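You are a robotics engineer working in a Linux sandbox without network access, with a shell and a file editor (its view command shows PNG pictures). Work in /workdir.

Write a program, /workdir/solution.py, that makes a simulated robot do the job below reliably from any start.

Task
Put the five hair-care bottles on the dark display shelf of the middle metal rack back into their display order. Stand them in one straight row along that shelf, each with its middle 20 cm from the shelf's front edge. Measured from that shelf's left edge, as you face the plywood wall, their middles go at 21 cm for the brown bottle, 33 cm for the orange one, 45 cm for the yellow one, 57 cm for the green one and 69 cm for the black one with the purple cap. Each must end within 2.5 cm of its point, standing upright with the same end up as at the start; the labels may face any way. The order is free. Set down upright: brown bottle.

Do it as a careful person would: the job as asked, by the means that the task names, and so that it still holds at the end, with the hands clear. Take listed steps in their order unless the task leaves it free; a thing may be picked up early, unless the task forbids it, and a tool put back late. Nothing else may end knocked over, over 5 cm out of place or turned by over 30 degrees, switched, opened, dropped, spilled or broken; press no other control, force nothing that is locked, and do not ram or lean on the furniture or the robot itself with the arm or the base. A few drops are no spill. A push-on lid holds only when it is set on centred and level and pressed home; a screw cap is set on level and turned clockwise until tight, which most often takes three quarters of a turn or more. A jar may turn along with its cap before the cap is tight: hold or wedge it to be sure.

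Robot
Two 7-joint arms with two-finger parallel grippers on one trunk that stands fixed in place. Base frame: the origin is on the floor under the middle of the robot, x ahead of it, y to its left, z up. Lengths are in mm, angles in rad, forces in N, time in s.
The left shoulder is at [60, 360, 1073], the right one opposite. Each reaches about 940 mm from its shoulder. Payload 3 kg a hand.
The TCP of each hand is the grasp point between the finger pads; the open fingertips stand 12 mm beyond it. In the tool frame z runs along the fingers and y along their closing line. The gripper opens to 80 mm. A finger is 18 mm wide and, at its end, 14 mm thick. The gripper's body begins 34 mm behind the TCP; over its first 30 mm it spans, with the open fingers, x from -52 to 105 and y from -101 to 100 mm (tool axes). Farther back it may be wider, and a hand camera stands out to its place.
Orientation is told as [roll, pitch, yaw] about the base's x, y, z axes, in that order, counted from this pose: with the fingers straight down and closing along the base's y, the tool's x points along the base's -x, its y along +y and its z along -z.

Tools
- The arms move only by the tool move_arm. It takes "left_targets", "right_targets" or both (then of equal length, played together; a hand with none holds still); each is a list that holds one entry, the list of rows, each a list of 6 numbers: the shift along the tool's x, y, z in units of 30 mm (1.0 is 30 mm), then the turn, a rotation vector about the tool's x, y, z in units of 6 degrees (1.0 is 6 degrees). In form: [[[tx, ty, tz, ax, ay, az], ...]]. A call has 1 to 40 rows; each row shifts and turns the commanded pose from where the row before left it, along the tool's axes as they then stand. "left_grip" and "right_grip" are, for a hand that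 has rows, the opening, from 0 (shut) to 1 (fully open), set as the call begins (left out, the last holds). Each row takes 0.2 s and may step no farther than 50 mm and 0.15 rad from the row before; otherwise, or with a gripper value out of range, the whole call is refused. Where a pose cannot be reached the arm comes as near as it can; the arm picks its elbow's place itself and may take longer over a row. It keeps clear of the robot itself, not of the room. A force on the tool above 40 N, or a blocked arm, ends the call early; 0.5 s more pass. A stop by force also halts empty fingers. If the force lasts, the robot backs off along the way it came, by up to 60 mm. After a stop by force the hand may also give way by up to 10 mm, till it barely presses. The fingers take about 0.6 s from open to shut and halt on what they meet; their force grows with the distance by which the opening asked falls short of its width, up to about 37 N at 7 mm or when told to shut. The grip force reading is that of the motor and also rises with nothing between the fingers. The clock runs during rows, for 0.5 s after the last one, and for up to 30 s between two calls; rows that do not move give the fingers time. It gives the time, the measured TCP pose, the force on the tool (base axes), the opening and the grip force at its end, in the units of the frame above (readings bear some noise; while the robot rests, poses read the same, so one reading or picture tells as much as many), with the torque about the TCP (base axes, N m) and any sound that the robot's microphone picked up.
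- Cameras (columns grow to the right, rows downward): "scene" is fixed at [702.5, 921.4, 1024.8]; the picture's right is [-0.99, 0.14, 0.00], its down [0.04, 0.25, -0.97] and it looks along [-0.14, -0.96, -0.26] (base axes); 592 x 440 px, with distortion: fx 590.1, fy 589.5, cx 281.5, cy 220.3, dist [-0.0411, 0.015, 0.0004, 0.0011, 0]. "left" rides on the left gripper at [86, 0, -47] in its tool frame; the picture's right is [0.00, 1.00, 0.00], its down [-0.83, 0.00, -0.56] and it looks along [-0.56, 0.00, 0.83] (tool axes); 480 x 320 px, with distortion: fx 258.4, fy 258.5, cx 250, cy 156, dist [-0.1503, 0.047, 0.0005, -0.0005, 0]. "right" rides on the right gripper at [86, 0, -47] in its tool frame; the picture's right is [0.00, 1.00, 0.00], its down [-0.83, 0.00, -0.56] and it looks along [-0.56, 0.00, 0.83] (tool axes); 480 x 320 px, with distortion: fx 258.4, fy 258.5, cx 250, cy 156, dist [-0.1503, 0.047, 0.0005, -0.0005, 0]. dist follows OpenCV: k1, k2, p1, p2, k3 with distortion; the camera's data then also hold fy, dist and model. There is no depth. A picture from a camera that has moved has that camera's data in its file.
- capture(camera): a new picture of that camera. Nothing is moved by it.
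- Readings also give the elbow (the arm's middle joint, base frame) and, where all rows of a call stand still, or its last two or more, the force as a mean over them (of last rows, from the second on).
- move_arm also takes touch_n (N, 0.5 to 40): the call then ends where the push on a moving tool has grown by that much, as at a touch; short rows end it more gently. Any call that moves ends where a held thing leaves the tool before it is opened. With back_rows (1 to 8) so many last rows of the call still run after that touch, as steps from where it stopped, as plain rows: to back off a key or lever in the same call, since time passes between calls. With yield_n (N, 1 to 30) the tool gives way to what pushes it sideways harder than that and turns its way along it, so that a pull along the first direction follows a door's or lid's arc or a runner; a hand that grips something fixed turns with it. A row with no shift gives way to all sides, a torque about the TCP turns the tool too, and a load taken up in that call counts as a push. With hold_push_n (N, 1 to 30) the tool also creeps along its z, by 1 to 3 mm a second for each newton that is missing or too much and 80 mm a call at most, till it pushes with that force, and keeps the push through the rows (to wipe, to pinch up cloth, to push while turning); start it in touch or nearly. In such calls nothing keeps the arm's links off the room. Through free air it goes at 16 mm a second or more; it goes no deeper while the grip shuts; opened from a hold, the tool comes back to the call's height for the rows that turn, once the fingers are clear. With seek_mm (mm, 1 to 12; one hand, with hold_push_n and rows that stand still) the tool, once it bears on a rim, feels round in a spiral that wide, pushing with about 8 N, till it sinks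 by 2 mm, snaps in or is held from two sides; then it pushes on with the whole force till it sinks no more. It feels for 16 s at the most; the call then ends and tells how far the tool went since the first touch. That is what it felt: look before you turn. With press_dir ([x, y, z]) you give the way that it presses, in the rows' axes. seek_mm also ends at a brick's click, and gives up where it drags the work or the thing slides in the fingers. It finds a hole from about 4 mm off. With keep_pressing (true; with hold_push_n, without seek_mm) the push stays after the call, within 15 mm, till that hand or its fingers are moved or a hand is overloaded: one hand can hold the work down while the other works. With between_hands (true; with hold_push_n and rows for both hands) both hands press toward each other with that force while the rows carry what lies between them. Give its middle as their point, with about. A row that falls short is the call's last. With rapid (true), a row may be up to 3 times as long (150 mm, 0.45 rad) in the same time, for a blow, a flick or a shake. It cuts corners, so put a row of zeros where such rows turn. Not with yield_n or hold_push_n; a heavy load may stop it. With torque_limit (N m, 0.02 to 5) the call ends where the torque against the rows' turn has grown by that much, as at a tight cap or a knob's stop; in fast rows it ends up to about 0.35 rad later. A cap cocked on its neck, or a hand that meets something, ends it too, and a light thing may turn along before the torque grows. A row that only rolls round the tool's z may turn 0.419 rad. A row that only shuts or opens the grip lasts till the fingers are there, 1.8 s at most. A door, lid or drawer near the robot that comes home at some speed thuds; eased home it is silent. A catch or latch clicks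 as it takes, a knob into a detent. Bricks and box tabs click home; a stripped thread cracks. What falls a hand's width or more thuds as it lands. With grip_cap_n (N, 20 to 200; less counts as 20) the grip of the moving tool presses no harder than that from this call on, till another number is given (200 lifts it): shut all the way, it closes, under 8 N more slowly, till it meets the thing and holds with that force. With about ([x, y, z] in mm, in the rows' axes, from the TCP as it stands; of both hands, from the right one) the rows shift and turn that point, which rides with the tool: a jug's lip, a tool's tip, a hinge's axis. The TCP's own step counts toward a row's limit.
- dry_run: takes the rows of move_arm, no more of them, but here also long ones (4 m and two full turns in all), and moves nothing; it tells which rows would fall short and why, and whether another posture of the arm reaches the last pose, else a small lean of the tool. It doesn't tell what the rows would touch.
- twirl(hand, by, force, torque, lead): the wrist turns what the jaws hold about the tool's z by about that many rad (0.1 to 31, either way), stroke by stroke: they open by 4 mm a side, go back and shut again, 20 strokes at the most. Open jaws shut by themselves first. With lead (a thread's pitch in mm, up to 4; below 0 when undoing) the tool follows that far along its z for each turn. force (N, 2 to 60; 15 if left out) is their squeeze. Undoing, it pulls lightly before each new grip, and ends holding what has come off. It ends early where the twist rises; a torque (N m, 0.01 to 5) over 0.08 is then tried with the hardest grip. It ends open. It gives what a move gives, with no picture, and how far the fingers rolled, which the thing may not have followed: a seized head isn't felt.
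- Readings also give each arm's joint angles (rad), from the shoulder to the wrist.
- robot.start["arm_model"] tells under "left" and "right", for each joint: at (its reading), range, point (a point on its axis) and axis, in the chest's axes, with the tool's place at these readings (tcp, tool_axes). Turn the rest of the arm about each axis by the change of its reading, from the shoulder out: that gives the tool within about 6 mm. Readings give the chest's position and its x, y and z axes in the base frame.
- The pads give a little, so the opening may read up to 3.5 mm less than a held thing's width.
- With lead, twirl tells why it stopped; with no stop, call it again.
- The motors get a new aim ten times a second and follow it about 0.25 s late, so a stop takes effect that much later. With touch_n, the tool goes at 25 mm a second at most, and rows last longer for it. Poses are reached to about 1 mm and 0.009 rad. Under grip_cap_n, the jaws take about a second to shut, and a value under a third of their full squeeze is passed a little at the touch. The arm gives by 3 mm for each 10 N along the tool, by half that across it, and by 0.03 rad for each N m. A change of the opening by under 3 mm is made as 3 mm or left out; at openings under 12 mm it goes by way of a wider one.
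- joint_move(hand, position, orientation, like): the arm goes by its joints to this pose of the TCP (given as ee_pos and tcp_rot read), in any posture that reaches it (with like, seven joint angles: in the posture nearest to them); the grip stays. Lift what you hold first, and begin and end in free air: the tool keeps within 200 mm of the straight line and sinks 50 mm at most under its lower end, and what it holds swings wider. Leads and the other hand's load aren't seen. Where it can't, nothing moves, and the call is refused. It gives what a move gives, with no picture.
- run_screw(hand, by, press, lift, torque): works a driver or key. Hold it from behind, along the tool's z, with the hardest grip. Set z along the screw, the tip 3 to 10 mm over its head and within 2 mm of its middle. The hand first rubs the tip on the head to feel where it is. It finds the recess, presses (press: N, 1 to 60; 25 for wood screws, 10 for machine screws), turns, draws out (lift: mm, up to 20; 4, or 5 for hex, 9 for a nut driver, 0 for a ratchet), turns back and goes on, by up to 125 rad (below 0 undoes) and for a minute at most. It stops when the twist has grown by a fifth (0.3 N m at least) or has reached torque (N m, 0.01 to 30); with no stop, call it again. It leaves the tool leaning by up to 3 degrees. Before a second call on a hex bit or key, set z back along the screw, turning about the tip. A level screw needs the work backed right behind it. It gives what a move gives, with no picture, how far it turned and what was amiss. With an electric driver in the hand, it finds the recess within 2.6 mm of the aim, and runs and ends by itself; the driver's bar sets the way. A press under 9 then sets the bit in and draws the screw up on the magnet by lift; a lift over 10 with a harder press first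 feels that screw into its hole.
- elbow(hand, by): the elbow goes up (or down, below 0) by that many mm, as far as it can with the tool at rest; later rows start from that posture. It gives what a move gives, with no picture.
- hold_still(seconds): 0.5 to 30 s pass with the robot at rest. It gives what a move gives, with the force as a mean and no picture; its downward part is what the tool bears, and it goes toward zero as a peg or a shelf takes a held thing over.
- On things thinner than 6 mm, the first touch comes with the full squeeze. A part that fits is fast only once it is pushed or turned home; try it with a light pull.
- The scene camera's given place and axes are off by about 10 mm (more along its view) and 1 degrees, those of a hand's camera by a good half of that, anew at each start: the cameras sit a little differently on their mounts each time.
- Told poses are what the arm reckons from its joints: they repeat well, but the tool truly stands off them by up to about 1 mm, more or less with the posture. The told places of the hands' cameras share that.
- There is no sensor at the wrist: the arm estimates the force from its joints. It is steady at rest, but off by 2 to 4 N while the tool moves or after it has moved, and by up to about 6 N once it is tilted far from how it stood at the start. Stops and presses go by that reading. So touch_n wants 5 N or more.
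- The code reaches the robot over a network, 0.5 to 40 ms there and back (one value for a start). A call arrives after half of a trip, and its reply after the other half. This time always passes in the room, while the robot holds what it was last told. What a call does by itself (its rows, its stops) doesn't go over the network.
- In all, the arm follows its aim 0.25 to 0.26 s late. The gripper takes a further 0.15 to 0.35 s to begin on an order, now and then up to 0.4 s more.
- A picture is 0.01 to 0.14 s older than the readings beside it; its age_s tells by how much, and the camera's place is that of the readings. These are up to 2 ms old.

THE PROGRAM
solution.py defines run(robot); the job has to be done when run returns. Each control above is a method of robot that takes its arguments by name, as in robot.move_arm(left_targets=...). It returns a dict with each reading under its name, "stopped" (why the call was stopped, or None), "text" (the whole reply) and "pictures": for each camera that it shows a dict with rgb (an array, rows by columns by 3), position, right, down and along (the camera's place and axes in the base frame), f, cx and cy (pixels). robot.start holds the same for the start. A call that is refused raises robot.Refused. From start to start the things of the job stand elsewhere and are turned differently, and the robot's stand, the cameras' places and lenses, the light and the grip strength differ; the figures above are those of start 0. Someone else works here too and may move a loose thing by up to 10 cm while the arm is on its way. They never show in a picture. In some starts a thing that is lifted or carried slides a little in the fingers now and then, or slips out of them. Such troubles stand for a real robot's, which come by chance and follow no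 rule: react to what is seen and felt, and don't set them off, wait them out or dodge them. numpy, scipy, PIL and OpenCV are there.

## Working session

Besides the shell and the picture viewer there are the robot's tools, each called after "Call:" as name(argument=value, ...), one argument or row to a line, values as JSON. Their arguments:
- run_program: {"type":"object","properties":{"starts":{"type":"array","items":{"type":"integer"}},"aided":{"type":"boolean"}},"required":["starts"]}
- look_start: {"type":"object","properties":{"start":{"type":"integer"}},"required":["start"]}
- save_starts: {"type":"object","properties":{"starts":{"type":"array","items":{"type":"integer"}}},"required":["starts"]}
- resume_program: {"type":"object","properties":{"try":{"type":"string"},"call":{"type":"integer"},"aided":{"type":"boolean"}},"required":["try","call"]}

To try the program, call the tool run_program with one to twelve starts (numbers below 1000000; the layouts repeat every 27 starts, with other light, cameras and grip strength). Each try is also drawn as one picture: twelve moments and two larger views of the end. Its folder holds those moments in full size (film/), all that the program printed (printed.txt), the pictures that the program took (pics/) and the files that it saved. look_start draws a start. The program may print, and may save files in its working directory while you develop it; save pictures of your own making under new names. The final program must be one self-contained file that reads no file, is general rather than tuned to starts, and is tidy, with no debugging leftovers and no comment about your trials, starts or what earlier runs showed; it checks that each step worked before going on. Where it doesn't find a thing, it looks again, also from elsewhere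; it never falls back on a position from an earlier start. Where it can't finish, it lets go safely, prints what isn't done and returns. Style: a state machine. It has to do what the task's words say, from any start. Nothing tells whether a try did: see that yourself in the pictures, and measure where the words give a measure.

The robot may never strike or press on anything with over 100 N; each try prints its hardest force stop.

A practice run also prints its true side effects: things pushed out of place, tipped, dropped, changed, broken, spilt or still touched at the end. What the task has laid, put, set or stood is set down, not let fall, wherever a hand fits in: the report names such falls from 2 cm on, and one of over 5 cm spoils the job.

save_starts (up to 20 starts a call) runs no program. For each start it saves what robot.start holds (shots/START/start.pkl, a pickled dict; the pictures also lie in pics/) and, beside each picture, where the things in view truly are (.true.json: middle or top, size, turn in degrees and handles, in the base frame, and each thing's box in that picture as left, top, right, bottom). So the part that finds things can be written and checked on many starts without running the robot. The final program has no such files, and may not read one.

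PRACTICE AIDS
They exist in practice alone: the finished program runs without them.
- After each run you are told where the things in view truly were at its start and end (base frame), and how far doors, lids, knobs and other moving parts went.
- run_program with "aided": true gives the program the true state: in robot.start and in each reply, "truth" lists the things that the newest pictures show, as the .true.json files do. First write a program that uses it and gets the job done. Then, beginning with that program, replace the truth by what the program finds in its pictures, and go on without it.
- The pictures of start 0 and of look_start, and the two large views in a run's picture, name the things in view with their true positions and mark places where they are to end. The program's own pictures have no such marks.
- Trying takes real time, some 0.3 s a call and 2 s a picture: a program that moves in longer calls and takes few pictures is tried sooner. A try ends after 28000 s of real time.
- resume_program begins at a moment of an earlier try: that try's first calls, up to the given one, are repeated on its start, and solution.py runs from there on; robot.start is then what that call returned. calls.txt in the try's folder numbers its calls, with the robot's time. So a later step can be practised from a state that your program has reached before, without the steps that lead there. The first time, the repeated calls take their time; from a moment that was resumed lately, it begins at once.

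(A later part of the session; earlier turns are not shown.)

Call:
run_program(
  starts=[5424,8119,10809,13512,16210,18915,21608,24326,29704,35117,37823,43200],
)

```text
start 5424: the program ran to its end; ended at 323 s after 361 calls; force stops 0; side effects: none; picture: runs/023_start5424/film.png
truly, at the start (base frame, mm): conditioner bottle middle [524.0, 11.0, 706.0], turned 80.0 degrees; middle rack display shelf top [679.0, 49.0, 600.0], turned -90.0 degrees; conditioner bottle middle [603.0, 220.0, 706.0], turned -86.0 degrees; conditioner bottle middle [617.0, 124.0, 706.0], turned -42.0 degrees; shampoo bottle middle [561.0, -252.0, 703.0], turned 0.0 degrees; shampoo bottle middle [600.0, -30.0, 705.0], turned 0.0 degrees; flip lid middle [561.0, -252.0, 810.0], turned to -0.0 degrees (shut 0.0, open 165.0); flip lid middle [600.0, -30.0, 815.0], turned to -0.0 degrees (shut 0.0, open 165.0); flip lid middle [603.0, 220.0, 605.0], turned to 0.0 degrees (shut 0.0, open 165.0); flip lid middle [617.0, 124.0, 605.0], turned to 0.0 degrees (shut 0.0, open 165.0)
truly, at the end (base frame, mm): conditioner bottle middle [704.0, 52.0, 706.0], turned 5.0 degrees; middle rack display shelf top [679.0, 49.0, 600.0], turned -90.0 degrees; conditioner bottle middle [702.0, 170.0, 706.0], turned -11.0 degrees; conditioner bottle middle [702.0, 291.0, 706.0], turned -12.0 degrees; shampoo bottle middle [703.0, -71.0, 703.0], turned 15.0 degrees; shampoo bottle middle [699.0, -190.0, 705.0], turned 0.0 degrees; flip lid middle [699.0, -190.0, 815.0], turned to -0.0 degrees (shut 0.0, open 165.0)
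truly, parts that move: flip lid turns from 0 (shut) to 165 (open) degrees: -0 at the start, -0 to -0 on the way, -0 at the end; flip lid turns from 0 (shut) to 165 (open) degrees: -0 at the start, -0 to -0 on the way, -0 at the end; flip lid turns from 0 (shut) to 165 (open) degrees: 0 at the start, 0 to 0 on the way, 0 at the end; flip lid turns from 0 (shut) to 165 (open) degrees: 0 at the start, 0 to 0 on the way, 0 at the end; flip lid turns from 0 (shut) to 165 (open) degrees: 0 at the start, 0 to 0 on the way, 0 at the end; flip lid turns from 0 (shut) to 165 (open) degrees: -0 at the start, -0 to -0 on the way, -0 at the end; flip lid turns from 0 (shut) to 165 (open) degrees: -0 at the start, -0 to -0 on the way, -0 at the end; flip lid turns from 0 (shut) to 165 (open) degrees: -0 at the start, -0 to -0 on the way, -0 at the end
Done: all five bottles stand at their places.

start 8119: the program ran to its end; ended at 331 s after 367 calls; force stops 0; side effects: none; picture: runs/023_start8119/film.png
truly, at the start (base frame, mm): conditioner bottle middle [588.0, 69.0, 706.0], turned -47.0 degrees; middle rack display shelf top [729.0, 99.0, 600.0], turned -90.0 degrees; conditioner bottle middle [762.0, 366.0, 706.0], turned -41.0 degrees; conditioner bottle middle [612.0, 164.0, 706.0], turned 134.0 degrees; shampoo bottle middle [649.0, -262.0, 703.0], turned 0.0 degrees; shampoo bottle middle [691.0, -84.0, 705.0], turned 0.0 degrees; flip lid middle [649.0, -262.0, 810.0], turned to -0.0 degrees (shut 0.0, open 165.0); flip lid middle [691.0, -84.0, 815.0], turned to -0.0 degrees (shut 0.0, open 165.0); flip lid middle [762.0, 366.0, 605.0], turned to 0.0 degrees (shut 0.0, open 165.0); flip lid middle [588.0, 69.0, 605.0], turned to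 0.0 degrees (shut 0.0, open 165.0)
truly, at the end (base frame, mm): conditioner bottle middle [748.0, 100.0, 706.0], turned -2.0 degrees; middle rack display shelf top [729.0, 99.0, 600.0], turned -90.0 degrees; conditioner bottle middle [750.0, 219.0, 706.0], turned -12.0 degrees; conditioner bottle middle [750.0, 339.0, 706.0], turned 179.0 degrees; shampoo bottle middle [749.0, -22.0, 703.0], turned 30.0 degrees; shampoo bottle middle [750.0, -140.0, 705.0], turned 0.0 degrees; flip lid middle [750.0, -140.0, 815.0], turned to -0.0 degrees (shut 0.0, open 165.0)
truly, parts that move: flip lid turns from 0 (shut) to 165 (open) degrees: -0 at the start, -0 to -0 on the way, -0 at the end; flip lid turns from 0 (shut) to 165 (open) degrees: -0 at the start, -0 to -0 on the way, -0 at the end; flip lid turns from 0 (shut) to 165 (open) degrees: 0 at the start, 0 to 0 on the way, 0 at the end; flip lid turns from 0 (shut) to 165 (open) degrees: 0 at the start, 0 to 0 on the way, 0 at the end; flip lid turns from 0 (shut) to 165 (open) degrees: 0 at the start, 0 to 0 on the way, 0 at the end; flip lid turns from 0 (shut) to 165 (open) degrees: -0 at the start, -0 to -0 on the way, -0 at the end; flip lid turns from 0 (shut) to 165 (open) degrees: -0 at the start, -0 to -0 on the way, -0 at the end; flip lid turns from 0 (shut) to 165 (open) degrees: -0 at the start, -0 to -0 on the way, -0 at the end
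The orange bottle slid in the fingers.
Done: all five bottles stand at their places.

start 10809: the program ran to its end; ended at 289 s after 313 calls; force stops 0; side effects: none; picture: runs/023_start10809/film.png
truly, at the start (base frame, mm): conditioner bottle middle [758.0, 85.0, 706.0], turned 173.0 degrees; middle rack display shelf top [779.0, 0.0, 600.0], turned -90.0 degrees; conditioner bottle middle [883.0, 221.0, 706.0], turned -60.0 degrees; conditioner bottle middle [654.0, 186.0, 706.0], turned 148.0 degrees; shampoo bottle middle [705.0, -197.0, 703.0], turned 0.0 degrees; shampoo bottle middle [690.0, -109.0, 705.0], turned 0.0 degrees; flip lid middle [690.0, -109.0, 815.0], turned to -0.0 degrees (shut 0.0, open 165.0); flip lid middle [705.0, -197.0, 810.0], turned to -0.0 degrees (shut 0.0, open 165.0); flip lid middle [654.0, 186.0, 605.0], turned to 0.0 degrees (shut 0.0, open 165.0); flip lid middle [758.0, 85.0, 605.0], turned to 0.0 degrees (shut 0.0, open 165.0); flip lid middle [883.0, 221.0, 605.0], turned to 0.0 degrees (shut 0.0, open 165.0)
truly, at the end (base frame, mm): conditioner bottle middle [802.0, 1.0, 706.0], turned 158.0 degrees; middle rack display shelf top [779.0, 0.0, 600.0], turned -90.0 degrees; conditioner bottle middle [802.0, 119.0, 706.0], turned -90.0 degrees; conditioner bottle middle [800.0, 241.0, 706.0], turned 178.0 degrees; shampoo bottle middle [798.0, -119.0, 703.0], turned -45.0 degrees; shampoo bottle middle [799.0, -238.0, 705.0], turned 0.0 degrees; flip lid middle [799.0, -238.0, 815.0], turned to -0.0 degrees (shut 0.0, open 165.0)
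truly, parts that move: flip lid turns from 0 (shut) to 165 (open) degrees: -0 at the start, -0 to -0 on the way, -0 at the end; flip lid turns from 0 (shut) to 165 (open) degrees: -0 at the start, -0 to -0 on the way, -0 at the end; flip lid turns from 0 (shut) to 165 (open) degrees: 0 at the start, 0 to 0 on the way, 0 at the end; flip lid turns from 0 (shut) to 165 (open) degrees: 0 at the start, 0 to 0 on the way, 0 at the end; flip lid turns from 0 (shut) to 165 (open) degrees: 0 at the start, 0 to 0 on the way, 0 at the end; flip lid turns from 0 (shut) to 165 (open) degrees: 0 at the start, 0 to 0 on the way, 0 at the end; flip lid turns from 0 (shut) to 165 (open) degrees: 0 at the start, 0 to 0 on the way, 0 at the end; flip lid turns from 0 (shut) to 165 (open) degrees: 0 at the start, 0 to 0 on the way, 0 at the end
Done: all five bottles stand at their places.

start 13512: the program ran to its end; ended at 303 s after 348 calls; force stops 0; side effects: none; picture: runs/023_start13512/film.png
truly, at the start (base frame, mm): conditioner bottle middle [638.0, 21.0, 706.0], turned 97.0 degrees; conditioner bottle middle [687.0, 194.0, 706.0], turned 138.0 degrees; conditioner bottle middle [588.0, 131.0, 706.0], turned 103.0 degrees; shampoo bottle middle [602.0, -217.0, 703.0], turned 0.0 degrees; shampoo bottle middle [590.0, -160.0, 705.0], turned 0.0 degrees; flip lid middle [602.0, -217.0, 810.0], turned to -0.0 degrees (shut 0.0, open 165.0); flip lid middle [590.0, -160.0, 815.0], turned to -0.0 degrees (shut 0.0, open 165.0); flip lid middle [687.0, 194.0, 605.0], turned to 0.0 degrees (shut 0.0, open 165.0); flip lid middle [588.0, 131.0, 605.0], turned to 0.0 degrees (shut 0.0, open 165.0); flip lid middle [638.0, 21.0, 605.0], turned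 to 0.0 degrees (shut 0.0, open 165.0)
truly, at the end (base frame, mm): conditioner bottle middle [753.0, -1.0, 706.0], turned 7.0 degrees; middle rack display shelf top [728.0, 0.0, 600.0], turned -90.0 degrees; conditioner bottle middle [751.0, 119.0, 706.0], turned -177.0 degrees; conditioner bottle middle [754.0, 238.0, 706.0], turned 178.0 degrees; shampoo bottle middle [751.0, -122.0, 703.0], turned -86.0 degrees; shampoo bottle middle [750.0, -241.0, 705.0], turned 0.0 degrees; flip lid middle [750.0, -241.0, 815.0], turned to -0.0 degrees (shut 0.0, open 165.0); flip lid middle [751.0, -122.0, 810.0], turned to -0.0 degrees (shut 0.0, open 165.0)
truly, parts that move: flip lid turns from 0 (shut) to 165 (open) degrees: -0 at the start, -0 to -0 on the way, -0 at the end; flip lid turns from 0 (shut) to 165 (open) degrees: -0 at the start, -0 to -0 on the way, -0 at the end; flip lid turns from 0 (shut) to 165 (open) degrees: 0 at the start, 0 to 0 on the way, 0 at the end; flip lid turns from 0 (shut) to 165 (open) degrees: 0 at the start, 0 to 0 on the way, 0 at the end; flip lid turns from 0 (shut) to 165 (open) degrees: 0 at the start, 0 to 0 on the way, 0 at the end; flip lid turns from 0 (shut) to 165 (open) degrees: 0 at the start, 0 to 0 on the way, 0 at the end; flip lid turns from 0 (shut) to 165 (open) degrees: 0 at the start, 0 to 0 on the way, 0 at the end; flip lid turns from 0 (shut) to 165 (open) degrees: 0 at the start, 0 to 0 on the way, 0 at the end
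Done: all five bottles stand at their places.

start 16210: the program ran to its end; ended at 376 s after 431 calls; force stops 0; side effects: none; picture: runs/023_start16210/film.png
truly, at the start (base frame, mm): conditioner bottle middle [681.0, -46.0, 706.0], turned -96.0 degrees; middle rack display shelf top [728.0, -51.0, 600.0], turned -90.0 degrees; conditioner bottle middle [583.0, 232.0, 706.0], turned 171.0 degrees; conditioner bottle middle [608.0, 12.0, 706.0], turned 62.0 degrees; shampoo bottle middle [595.0, -292.0, 703.0], turned 0.0 degrees; shampoo bottle middle [628.0, -189.0, 705.0], turned 0.0 degrees; flip lid middle [595.0, -292.0, 810.0], turned to -0.0 degrees (shut 0.0, open 165.0); flip lid middle [628.0, -189.0, 815.0], turned to -0.0 degrees (shut 0.0, open 165.0); flip lid middle [583.0, 232.0, 605.0], turned to 0.0 degrees (shut 0.0, open 165.0); flip lid middle [608.0, 12.0, 605.0], turned to 0.0 degrees (shut 0.0, open 165.0); flip lid middle [681.0, -46.0, 605.0], turned to 0.0 degrees (shut 0.0, open 165.0)
truly, at the end (base frame, mm): conditioner bottle middle [750.0, -49.0, 706.0], turned -126.0 degrees; middle rack display shelf top [728.0, -51.0, 600.0], turned -90.0 degrees; conditioner bottle middle [752.0, 70.0, 706.0], turned -175.0 degrees; conditioner bottle middle [749.0, 189.0, 706.0], turned 1.0 degrees; shampoo bottle middle [753.0, -170.0, 703.0], turned 44.0 degrees; shampoo bottle middle [751.0, -290.0, 705.0], turned 0.0 degrees; flip lid middle [751.0, -290.0, 815.0], turned to -0.0 degrees (shut 0.0, open 165.0); flip lid middle [753.0, -171.0, 810.0], turned to 0.0 degrees (shut 0.0, open 165.0)
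truly, parts that move: flip lid turns from 0 (shut) to 165 (open) degrees: -0 at the start, -0 to -0 on the way, -0 at the end; flip lid turns from 0 (shut) to 165 (open) degrees: -0 at the start, -0 to -0 on the way, -0 at the end; flip lid turns from 0 (shut) to 165 (open) degrees: 0 at the start, 0 to 0 on the way, 0 at the end; flip lid turns from 0 (shut) to 165 (open) degrees: 0 at the start, 0 to 0 on the way, 0 at the end; flip lid turns from 0 (shut) to 165 (open) degrees: 0 at the start, 0 to 0 on the way, 0 at the end; flip lid turns from 0 (shut) to 165 (open) degrees: -0 at the start, -0 to -0 on the way, -0 at the end; flip lid turns from 0 (shut) to 165 (open) degrees: -0 at the start, -0 to -0 on the way, -0 at the end; flip lid turns from 0 (shut) to 165 (open) degrees: -0 at the start, -0 to -0 on the way, -0 at the end
The green bottle slid in the fingers.
The green bottle slid in the fingers.
The green bottle's lid is shut.
The orange bottle slid in the fingers.
The orange bottle slid in the fingers.
The brown bottle slid in the fingers.
Done: all five bottles stand at their places.

start 18915: the program ran to its end; ended at 336 s after 370 calls; force stops 0; side effects: none; picture: runs/023_start18915/film.png
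truly, at the start (base frame, mm): conditioner bottle middle [636.0, 113.0, 706.0], turned -46.0 degrees; middle rack display shelf top [729.0, 49.0, 600.0], turned -90.0 degrees; conditioner bottle middle [840.0, 356.0, 706.0], turned 7.0 degrees; conditioner bottle middle [648.0, 220.0, 706.0], turned -91.0 degrees; shampoo bottle middle [669.0, -238.0, 703.0], turned 0.0 degrees; shampoo bottle middle [650.0, -46.0, 705.0], turned 0.0 degrees; flip lid middle [669.0, -238.0, 810.0], turned to -0.0 degrees (shut 0.0, open 165.0); flip lid middle [650.0, -46.0, 815.0], turned to -0.0 degrees (shut 0.0, open 165.0); flip lid middle [648.0, 220.0, 605.0], turned to 0.0 degrees (shut 0.0, open 165.0); flip lid middle [636.0, 113.0, 605.0], turned to 0.0 degrees (shut 0.0, open 165.0); flip lid middle [840.0, 355.0, 605.0], turned to 0.0 degrees (shut 0.0, open 165.0)
truly, at the end (base frame, mm): conditioner bottle middle [750.0, 52.0, 706.0], turned -1.0 degrees; middle rack display shelf top [729.0, 49.0, 600.0], turned -90.0 degrees; conditioner bottle middle [752.0, 171.0, 706.0], turned -98.0 degrees; conditioner bottle middle [755.0, 290.0, 706.0], turned -1.0 degrees; shampoo bottle middle [751.0, -69.0, 703.0], turned -45.0 degrees; shampoo bottle middle [750.0, -190.0, 705.0], turned 0.0 degrees; flip lid middle [750.0, -190.0, 815.0], turned to -0.0 degrees (shut 0.0, open 165.0)
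truly, parts that move: flip lid turns from 0 (shut) to 165 (open) degrees: -0 at the start, -0 to -0 on the way, -0 at the end; flip lid turns from 0 (shut) to 165 (open) degrees: -0 at the start, -0 to -0 on the way, -0 at the end; flip lid turns from 0 (shut) to 165 (open) degrees: 0 at the start, 0 to 0 on the way, 0 at the end; flip lid turns from 0 (shut) to 165 (open) degrees: 0 at the start, 0 to 0 on the way, 0 at the end; flip lid turns from 0 (shut) to 165 (open) degrees: 0 at the start, 0 to 0 on the way, 0 at the end; flip lid turns from 0 (shut) to 165 (open) degrees: -0 at the start, -0 to -0 on the way, -0 at the end; flip lid turns from 0 (shut) to 165 (open) degrees: -0 at the start, -0 to -0 on the way, -0 at the end; flip lid turns from 0 (shut) to 165 (open) degrees: -0 at the start, -0 to -0 on the way, -0 at the end
Done: all five bottles stand at their places.

start 21608: the program ran to its end; ended at 332 s after 361 calls; force stops 0; side effects: none; picture: runs/023_start21608/film.png
truly, at the start (base frame, mm): conditioner bottle middle [688.0, -5.0, 706.0], turned -82.0 degrees; middle rack display shelf top [779.0, 49.0, 600.0], turned -90.0 degrees; conditioner bottle middle [682.0, 290.0, 706.0], turned -1.0 degrees; conditioner bottle middle [727.0, 169.0, 706.0], turned 98.0 degrees; shampoo bottle middle [739.0, -242.0, 703.0], turned 0.0 degrees; shampoo bottle middle [731.0, -151.0, 705.0], turned 0.0 degrees; flip lid middle [731.0, -151.0, 815.0], turned to -0.0 degrees (shut 0.0, open 165.0); flip lid middle [739.0, -242.0, 810.0], turned to -0.0 degrees (shut 0.0, open 165.0); flip lid middle [682.0, 289.0, 605.0], turned to 0.0 degrees (shut 0.0, open 165.0); flip lid middle [727.0, 169.0, 605.0], turned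 to 0.0 degrees (shut 0.0, open 165.0); flip lid middle [688.0, -5.0, 605.0], turned to 0.0 degrees (shut 0.0, open 165.0)
truly, at the end (base frame, mm): conditioner bottle middle [800.0, 48.0, 706.0], turned -7.0 degrees; middle rack display shelf top [779.0, 49.0, 600.0], turned -90.0 degrees; conditioner bottle middle [800.0, 169.0, 706.0], turned -1.0 degrees; conditioner bottle middle [800.0, 288.0, 706.0], turned 83.0 degrees; shampoo bottle middle [802.0, -72.0, 703.0], turned -16.0 degrees; shampoo bottle middle [801.0, -191.0, 705.0], turned 15.0 degrees; flip lid middle [801.0, -191.0, 815.0], turned to -0.0 degrees (shut 0.0, open 165.0)
truly, parts that move: flip lid turns from 0 (shut) to 165 (open) degrees: -0 at the start, -0 to -0 on the way, -0 at the end; flip lid turns from 0 (shut) to 165 (open) degrees: -0 at the start, -0 to -0 on the way, -0 at the end; flip lid turns from 0 (shut) to 165 (open) degrees: 0 at the start, 0 to 0 on the way, 0 at the end; flip lid turns from 0 (shut) to 165 (open) degrees: 0 at the start, 0 to 0 on the way, 0 at the end; flip lid turns from 0 (shut) to 165 (open) degrees: 0 at the start, 0 to 0 on the way, 0 at the end; flip lid turns from 0 (shut) to 165 (open) degrees: 0 at the start, 0 to 0 on the way, 0 at the end; flip lid turns from 0 (shut) to 165 (open) degrees: 0 at the start, 0 to 0 on the way, 0 at the end; flip lid turns from 0 (shut) to 165 (open) degrees: 0 at the start, 0 to 0 on the way, 0 at the end
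The green bottle slid in the fingers.
The green bottle's lid is shut.
Done: all five bottles stand at their places.

start 24326: the program ran to its end; ended at 312 s after 354 calls; force stops 0; side effects: none; picture: runs/023_start24326/film.png
truly, at the start (base frame, mm): conditioner bottle middle [704.0, 4.0, 706.0], turned 0.0 degrees; middle rack display shelf top [779.0, 50.0, 600.0], turned -90.0 degrees; conditioner bottle middle [843.0, 310.0, 706.0], turned 85.0 degrees; conditioner bottle middle [716.0, 124.0, 706.0], turned 151.0 degrees; shampoo bottle middle [775.0, -158.0, 703.0], turned 0.0 degrees; shampoo bottle middle [638.0, -54.0, 705.0], turned 0.0 degrees; flip lid middle [775.0, -158.0, 810.0], turned to -0.0 degrees (shut 0.0, open 165.0); flip lid middle [638.0, -54.0, 815.0], turned to -0.0 degrees (shut 0.0, open 165.0); flip lid middle [704.0, 4.0, 605.0], turned to 0.0 degrees (shut 0.0, open 165.0); flip lid middle [843.0, 310.0, 605.0], turned to 0.0 degrees (shut 0.0, open 165.0)
truly, at the end (base frame, mm): conditioner bottle middle [800.0, 50.0, 706.0], turned 0.0 degrees; middle rack display shelf top [779.0, 50.0, 600.0], turned -90.0 degrees; conditioner bottle middle [804.0, 167.0, 706.0], turned -20.0 degrees; conditioner bottle middle [799.0, 289.0, 706.0], turned -178.0 degrees; shampoo bottle middle [802.0, -71.0, 703.0], turned 15.0 degrees; shampoo bottle middle [802.0, -191.0, 705.0], turned 1.0 degrees; flip lid middle [802.0, -191.0, 815.0], turned to -0.0 degrees (shut 0.0, open 165.0)
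truly, parts that move: flip lid turns from 0 (shut) to 165 (open) degrees: -0 at the start, -0 to -0 on the way, -0 at the end; flip lid turns from 0 (shut) to 165 (open) degrees: -0 at the start, -0 to -0 on the way, -0 at the end; flip lid turns from 0 (shut) to 165 (open) degrees: 0 at the start, 0 to 0 on the way, 0 at the end; flip lid turns from 0 (shut) to 165 (open) degrees: 0 at the start, 0 to 0 on the way, 0 at the end; flip lid turns from 0 (shut) to 165 (open) degrees: 0 at the start, 0 to 0 on the way, 0 at the end; flip lid turns from 0 (shut) to 165 (open) degrees: -0 at the start, -0 to -0 on the way, -0 at the end; flip lid turns from 0 (shut) to 165 (open) degrees: -0 at the start, -0 to -0 on the way, -0 at the end; flip lid turns from 0 (shut) to 165 (open) degrees: -0 at the start, -0 to -0 on the way, -0 at the end
The black bottle slid in the fingers.
The black bottle's lid is shut.
Done: all five bottles stand at their places.

start 29704: the program ran to its end; ended at 280 s after 319 calls; force stops 0; side effects: none; picture: runs/023_start29704/film.png
truly, at the start (base frame, mm): conditioner bottle middle [656.0, 15.0, 706.0], turned 76.0 degrees; middle rack display shelf top [728.0, 0.0, 600.0], turned -90.0 degrees; conditioner bottle middle [795.0, 234.0, 706.0], turned 142.0 degrees; conditioner bottle middle [634.0, 167.0, 706.0], turned -134.0 degrees; shampoo bottle middle [670.0, -264.0, 703.0], turned 0.0 degrees; shampoo bottle middle [647.0, -130.0, 705.0], turned 0.0 degrees; flip lid middle [647.0, -130.0, 815.0], turned to -0.0 degrees (shut 0.0, open 165.0); flip lid middle [670.0, -264.0, 810.0], turned to -0.0 degrees (shut 0.0, open 165.0); flip lid middle [634.0, 167.0, 605.0], turned to 0.0 degrees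 (shut 0.0, open 165.0); flip lid middle [656.0, 15.0, 605.0], turned to 0.0 degrees (shut 0.0, open 165.0); flip lid middle [795.0, 234.0, 605.0], turned to 0.0 degrees (shut 0.0, open 165.0)
truly, at the end (base frame, mm): conditioner bottle middle [752.0, 0.0, 706.0], turned 0.0 degrees; middle rack display shelf top [728.0, 0.0, 600.0], turned -90.0 degrees; conditioner bottle middle [752.0, 121.0, 706.0], turned -173.0 degrees; conditioner bottle middle [753.0, 239.0, 706.0], turned -179.0 degrees; shampoo bottle middle [751.0, -120.0, 703.0], turned 45.0 degrees; shampoo bottle middle [751.0, -239.0, 705.0], turned -15.0 degrees; flip lid middle [751.0, -239.0, 815.0], turned to -0.0 degrees (shut 0.0, open 165.0); flip lid middle [751.0, -121.0, 810.0], turned to -0.0 degrees (shut 0.0, open 165.0)
truly, parts that move: flip lid turns from 0 (shut) to 165 (open) degrees: -0 at the start, -0 to -0 on the way, -0 at the end; flip lid turns from 0 (shut) to 165 (open) degrees: -0 at the start, -0 to -0 on the way, -0 at the end; flip lid turns from 0 (shut) to 165 (open) degrees: 0 at the start, 0 to 0 on the way, 0 at the end; flip lid turns from 0 (shut) to 165 (open) degrees: 0 at the start, 0 to 0 on the way, 0 at the end; flip lid turns from 0 (shut) to 165 (open) degrees: 0 at the start, 0 to 0 on the way, 0 at the end; flip lid turns from 0 (shut) to 165 (open) degrees: 0 at the start, 0 to 0 on the way, 0 at the end; flip lid turns from 0 (shut) to 165 (open) degrees: 0 at the start, 0 to 0 on the way, 0 at the end; flip lid turns from 0 (shut) to 165 (open) degrees: 0 at the start, 0 to 0 on the way, 0 at the end
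Done: all five bottles stand at their places.

start 35117: the program ran to its end; ended at 291 s after 306 calls; force stops 0; side effects: none; picture: runs/023_start35117/film.png
truly, at the start (base frame, mm): conditioner bottle middle [642.0, -1.0, 706.0], turned 140.0 degrees; middle rack display shelf top [728.0, 0.0, 600.0], turned -90.0 degrees; conditioner bottle middle [825.0, 225.0, 706.0], turned 157.0 degrees; conditioner bottle middle [619.0, 185.0, 706.0], turned -170.0 degrees; shampoo bottle middle [697.0, -257.0, 703.0], turned 0.0 degrees; shampoo bottle middle [586.0, -141.0, 705.0], turned 0.0 degrees; flip lid middle [697.0, -257.0, 810.0], turned to -0.0 degrees (shut 0.0, open 165.0); flip lid middle [586.0, -141.0, 815.0], turned to -0.0 degrees (shut 0.0, open 165.0); flip lid middle [619.0, 185.0, 605.0], turned to 0.0 degrees (shut 0.0, open 165.0); flip lid middle [642.0, -1.0, 605.0], turned to 0.0 degrees (shut 0.0, open 165.0); flip lid middle [825.0, 225.0, 605.0], turned to 0.0 degrees (shut 0.0, open 165.0)
truly, at the end (base frame, mm): conditioner bottle middle [750.0, -1.0, 706.0], turned 170.0 degrees; middle rack display shelf top [728.0, 0.0, 600.0], turned -90.0 degrees; conditioner bottle middle [751.0, 119.0, 706.0], turned 171.0 degrees; conditioner bottle middle [752.0, 240.0, 706.0], turned -170.0 degrees; shampoo bottle middle [753.0, -120.0, 703.0], turned 0.0 degrees; shampoo bottle middle [750.0, -239.0, 705.0], turned 0.0 degrees; flip lid middle [750.0, -239.0, 815.0], turned to -0.0 degrees (shut 0.0, open 165.0); flip lid middle [753.0, -121.0, 810.0], turned to -0.0 degrees (shut 0.0, open 165.0)
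truly, parts that move: flip lid turns from 0 (shut) to 165 (open) degrees: -0 at the start, -0 to -0 on the way, -0 at the end; flip lid turns from 0 (shut) to 165 (open) degrees: -0 at the start, -0 to -0 on the way, -0 at the end; flip lid turns from 0 (shut) to 165 (open) degrees: 0 at the start, 0 to 0 on the way, 0 at the end; flip lid turns from 0 (shut) to 165 (open) degrees: 0 at the start, 0 to 0 on the way, 0 at the end; flip lid turns from 0 (shut) to 165 (open) degrees: 0 at the start, 0 to 0 on the way, 0 at the end; flip lid turns from 0 (shut) to 165 (open) degrees: -0 at the start, -0 to -0 on the way, -0 at the end; flip lid turns from 0 (shut) to 165 (open) degrees: -0 at the start, -0 to -0 on the way, -0 at the end; flip lid turns from 0 (shut) to 165 (open) degrees: -0 at the start, -0 to -0 on the way, -0 at the end
Done: all five bottles stand at their places.

start 37823: the program ran to its end; ended at 312 s after 350 calls; force stops 0; side effects: none; picture: runs/023_start37823/film.png
truly, at the start (base frame, mm): conditioner bottle middle [653.0, 28.0, 706.0], turned 46.0 degrees; middle rack display shelf top [728.0, -1.0, 600.0], turned -90.0 degrees; conditioner bottle middle [577.0, 334.0, 706.0], turned 0.0 degrees; conditioner bottle middle [637.0, 217.0, 706.0], turned -50.0 degrees; shampoo bottle middle [612.0, -239.0, 703.0], turned 0.0 degrees; shampoo bottle middle [622.0, -90.0, 705.0], turned 0.0 degrees; flip lid middle [612.0, -239.0, 810.0], turned to -0.0 degrees (shut 0.0, open 165.0); flip lid middle [622.0, -90.0, 815.0], turned to -0.0 degrees (shut 0.0, open 165.0); flip lid middle [637.0, 217.0, 605.0], turned to 0.0 degrees (shut 0.0, open 165.0); flip lid middle [653.0, 28.0, 605.0], turned to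 0.0 degrees (shut 0.0, open 165.0)
truly, at the end (base frame, mm): conditioner bottle middle [751.0, -1.0, 706.0], turned 1.0 degrees; middle rack display shelf top [728.0, -1.0, 600.0], turned -90.0 degrees; conditioner bottle middle [749.0, 119.0, 706.0], turned -90.0 degrees; conditioner bottle middle [751.0, 241.0, 706.0], turned -5.0 degrees; shampoo bottle middle [750.0, -118.0, 703.0], turned -45.0 degrees; shampoo bottle middle [750.0, -239.0, 705.0], turned 0.0 degrees; flip lid middle [750.0, -239.0, 815.0], turned to -0.0 degrees (shut 0.0, open 165.0); flip lid middle [749.0, -118.0, 810.0], turned to -0.0 degrees (shut 0.0, open 165.0)
truly, parts that move: flip lid turns from 0 (shut) to 165 (open) degrees: -0 at the start, -0 to -0 on the way, -0 at the end; flip lid turns from 0 (shut) to 165 (open) degrees: -0 at the start, -0 to -0 on the way, -0 at the end; flip lid turns from 0 (shut) to 165 (open) degrees: 0 at the start, 0 to 0 on the way, 0 at the end; flip lid turns from 0 (shut) to 165 (open) degrees: 0 at the start, 0 to 0 on the way, 0 at the end; flip lid turns from 0 (shut) to 165 (open) degrees: 0 at the start, 0 to 0 on the way, 0 at the end; flip lid turns from 0 (shut) to 165 (open) degrees: -0 at the start, -0 to -0 on the way, -0 at the end; flip lid turns from 0 (shut) to 165 (open) degrees: -0 at the start, -0 to -0 on the way, -0 at the end; flip lid turns from 0 (shut) to 165 (open) degrees: -0 at the start, -0 to -0 on the way, -0 at the end
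Done: all five bottles stand at their places.

start 43200: the program ran to its end; ended at 304 s after 354 calls; force stops 0; side effects: none; picture: runs/023_start43200/film.png
truly, at the start (base frame, mm): conditioner bottle middle [592.0, 69.0, 706.0], turned -168.0 degrees; middle rack display shelf top [728.0, 0.0, 600.0], turned -90.0 degrees; conditioner bottle middle [666.0, 281.0, 706.0], turned 102.0 degrees; conditioner bottle middle [666.0, 152.0, 706.0], turned -77.0 degrees; shampoo bottle middle [594.0, -285.0, 703.0], turned 0.0 degrees; shampoo bottle middle [669.0, -169.0, 705.0], turned 0.0 degrees; flip lid middle [594.0, -285.0, 810.0], turned to -0.0 degrees (shut 0.0, open 165.0); flip lid middle [669.0, -169.0, 815.0], turned to -0.0 degrees (shut 0.0, open 165.0); flip lid middle [666.0, 281.0, 605.0], turned to 0.0 degrees (shut 0.0, open 165.0); flip lid middle [666.0, 152.0, 605.0], turned to 0.0 degrees (shut 0.0, open 165.0); flip lid middle [592.0, 69.0, 605.0], turned to 0.0 degrees (shut 0.0, open 165.0)
truly, at the end (base frame, mm): conditioner bottle middle [750.0, 1.0, 706.0], turned -168.0 degrees; middle rack display shelf top [728.0, 0.0, 600.0], turned -90.0 degrees; conditioner bottle middle [748.0, 120.0, 706.0], turned -152.0 degrees; conditioner bottle middle [746.0, 240.0, 706.0], turned -2.0 degrees; shampoo bottle middle [751.0, -120.0, 703.0], turned 45.0 degrees; shampoo bottle middle [750.0, -239.0, 705.0], turned 0.0 degrees; flip lid middle [750.0, -239.0, 815.0], turned to -0.0 degrees (shut 0.0, open 165.0); flip lid middle [751.0, -120.0, 810.0], turned to -0.0 degrees (shut 0.0, open 165.0)
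truly, parts that move: flip lid turns from 0 (shut) to 165 (open) degrees: -0 at the start, -0 to -0 on the way, -0 at the end; flip lid turns from 0 (shut) to 165 (open) degrees: -0 at the start, -0 to -0 on the way, -0 at the end; flip lid turns from 0 (shut) to 165 (open) degrees: 0 at the start, 0 to 0 on the way, 0 at the end; flip lid turns from 0 (shut) to 165 (open) degrees: 0 at the start, 0 to 0 on the way, 0 at the end; flip lid turns from 0 (shut) to 165 (open) degrees: 0 at the start, 0 to 0 on the way, 0 at the end; flip lid turns from 0 (shut) to 165 (open) degrees: -0 at the start, -0 to -0 on the way, -0 at the end; flip lid turns from 0 (shut) to 165 (open) degrees: -0 at the start, -0 to -0 on the way, -0 at the end; flip lid turns from 0 (shut) to 165 (open) degrees: -0 at the start, -0 to -0 on the way, -0 at the end
Done: all five bottles stand at their places.
```

```bash
cd /workdir && python - <<'EOF'
import glob, json, cv2, numpy as np
tiles=[]
for d in sorted(glob.glob('runs/023_*')):
    p=sorted(glob.glob(d+'/pics/*_right.png'))
    last=cv2.resize(cv2.rotate(cv2.imread(sorted(glob.glob(d+'/pics/*_left.png'))[-1]),cv2.ROTATE_180),(300,200))
    im=cv2.rotate(cv2.imread(p[-4]),cv2.ROTATE_180)
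    hsv=cv2.cvtColor(im,cv2.COLOR_BGR2HSV)
    m=cv2.morphologyEx(((hsv[...,0]>120)&(hsv[...,0]<142)&(hsv[...,1]>60)&(hsv[...,2]>70)).astype(np.uint8),cv2.MORPH_OPEN,np.ones((5,5)))
    y,x=np.median(np.argwhere(m),0).astype(int)
    x0=int(np.clip(x-135,0,300)); y0=int(np.clip(y-60,0,200))
    crop=cv2.resize(im[y0:y0+120,x0:x0+180],(300,200),interpolation=cv2.INTER_CUBIC)
    t=np.vstack([last,crop]); cv2.putText(t,d.split('_')[-1],(4,16),0,0.55,(255,255,255),2); tiles.append(t)
cv2.imwrite('pics/t.png',np.vstack([np.hstack(tiles[i:i+6]) for i in (0,6)]))
EOF
cmp solution.py runs/023_start43200/solution.py && echo same
```

```text
same
numpy/_core/fromnumeric.py:3860: RuntimeWarning: Mean of empty slice.
  return _methods._mean(a, axis=axis, dtype=dtype,
numpy/_core/_methods.py:136: RuntimeWarning: invalid value encountered in divide
  ret = um.true_divide(
<stdin>:9: RuntimeWarning: invalid value encountered in cast
<stdin>:10: RuntimeWarning: overflow encountered in scalar subtract
```

View /workdir/pics/t.png

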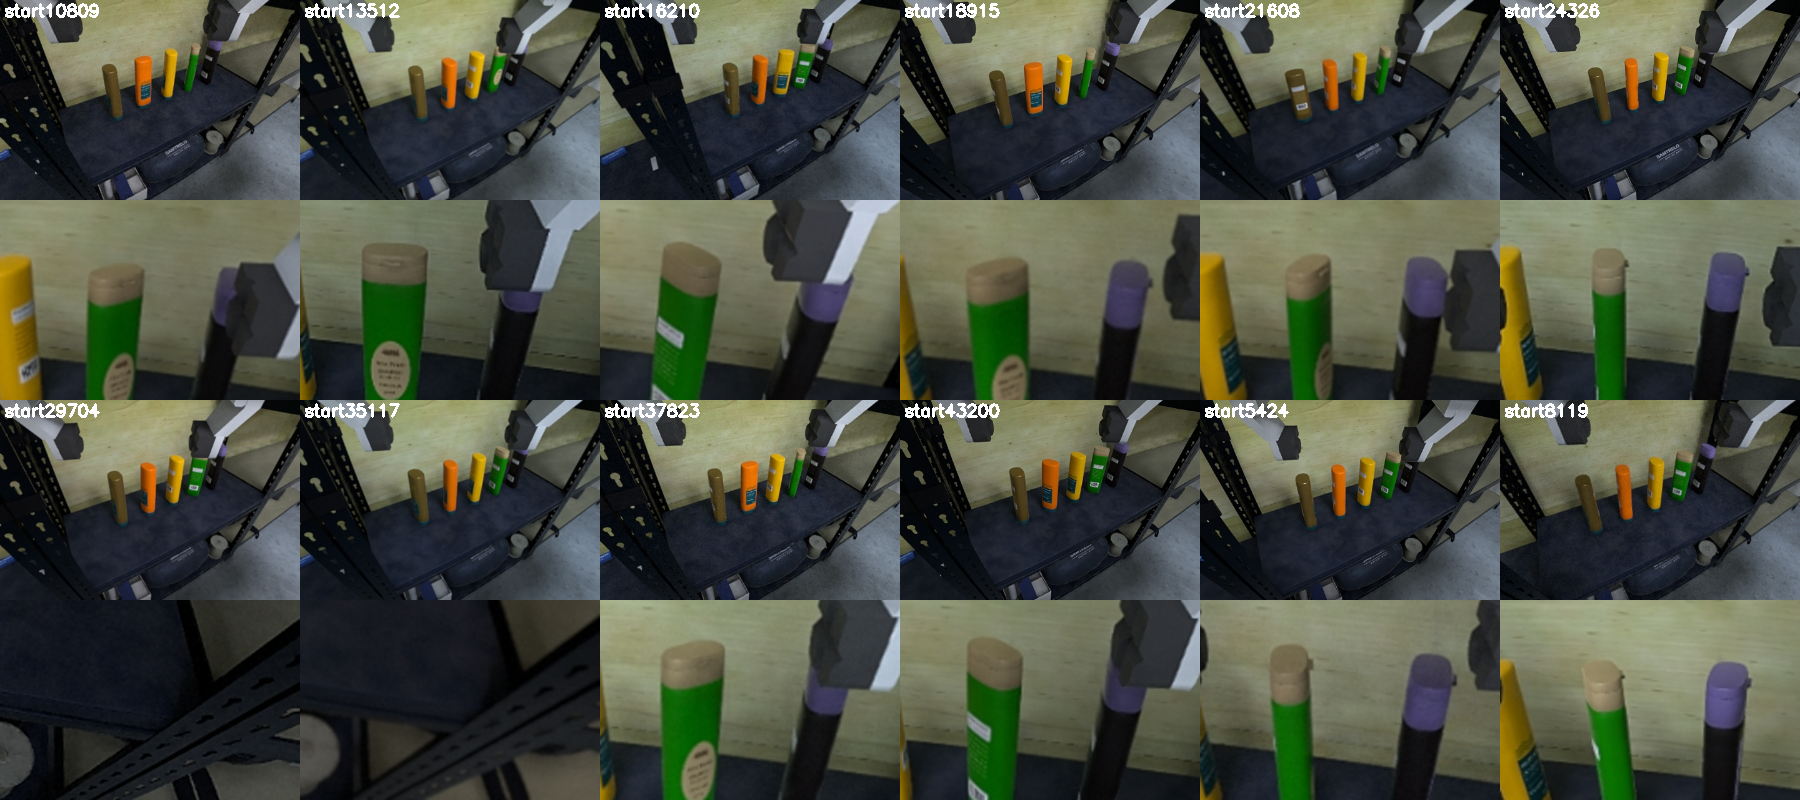

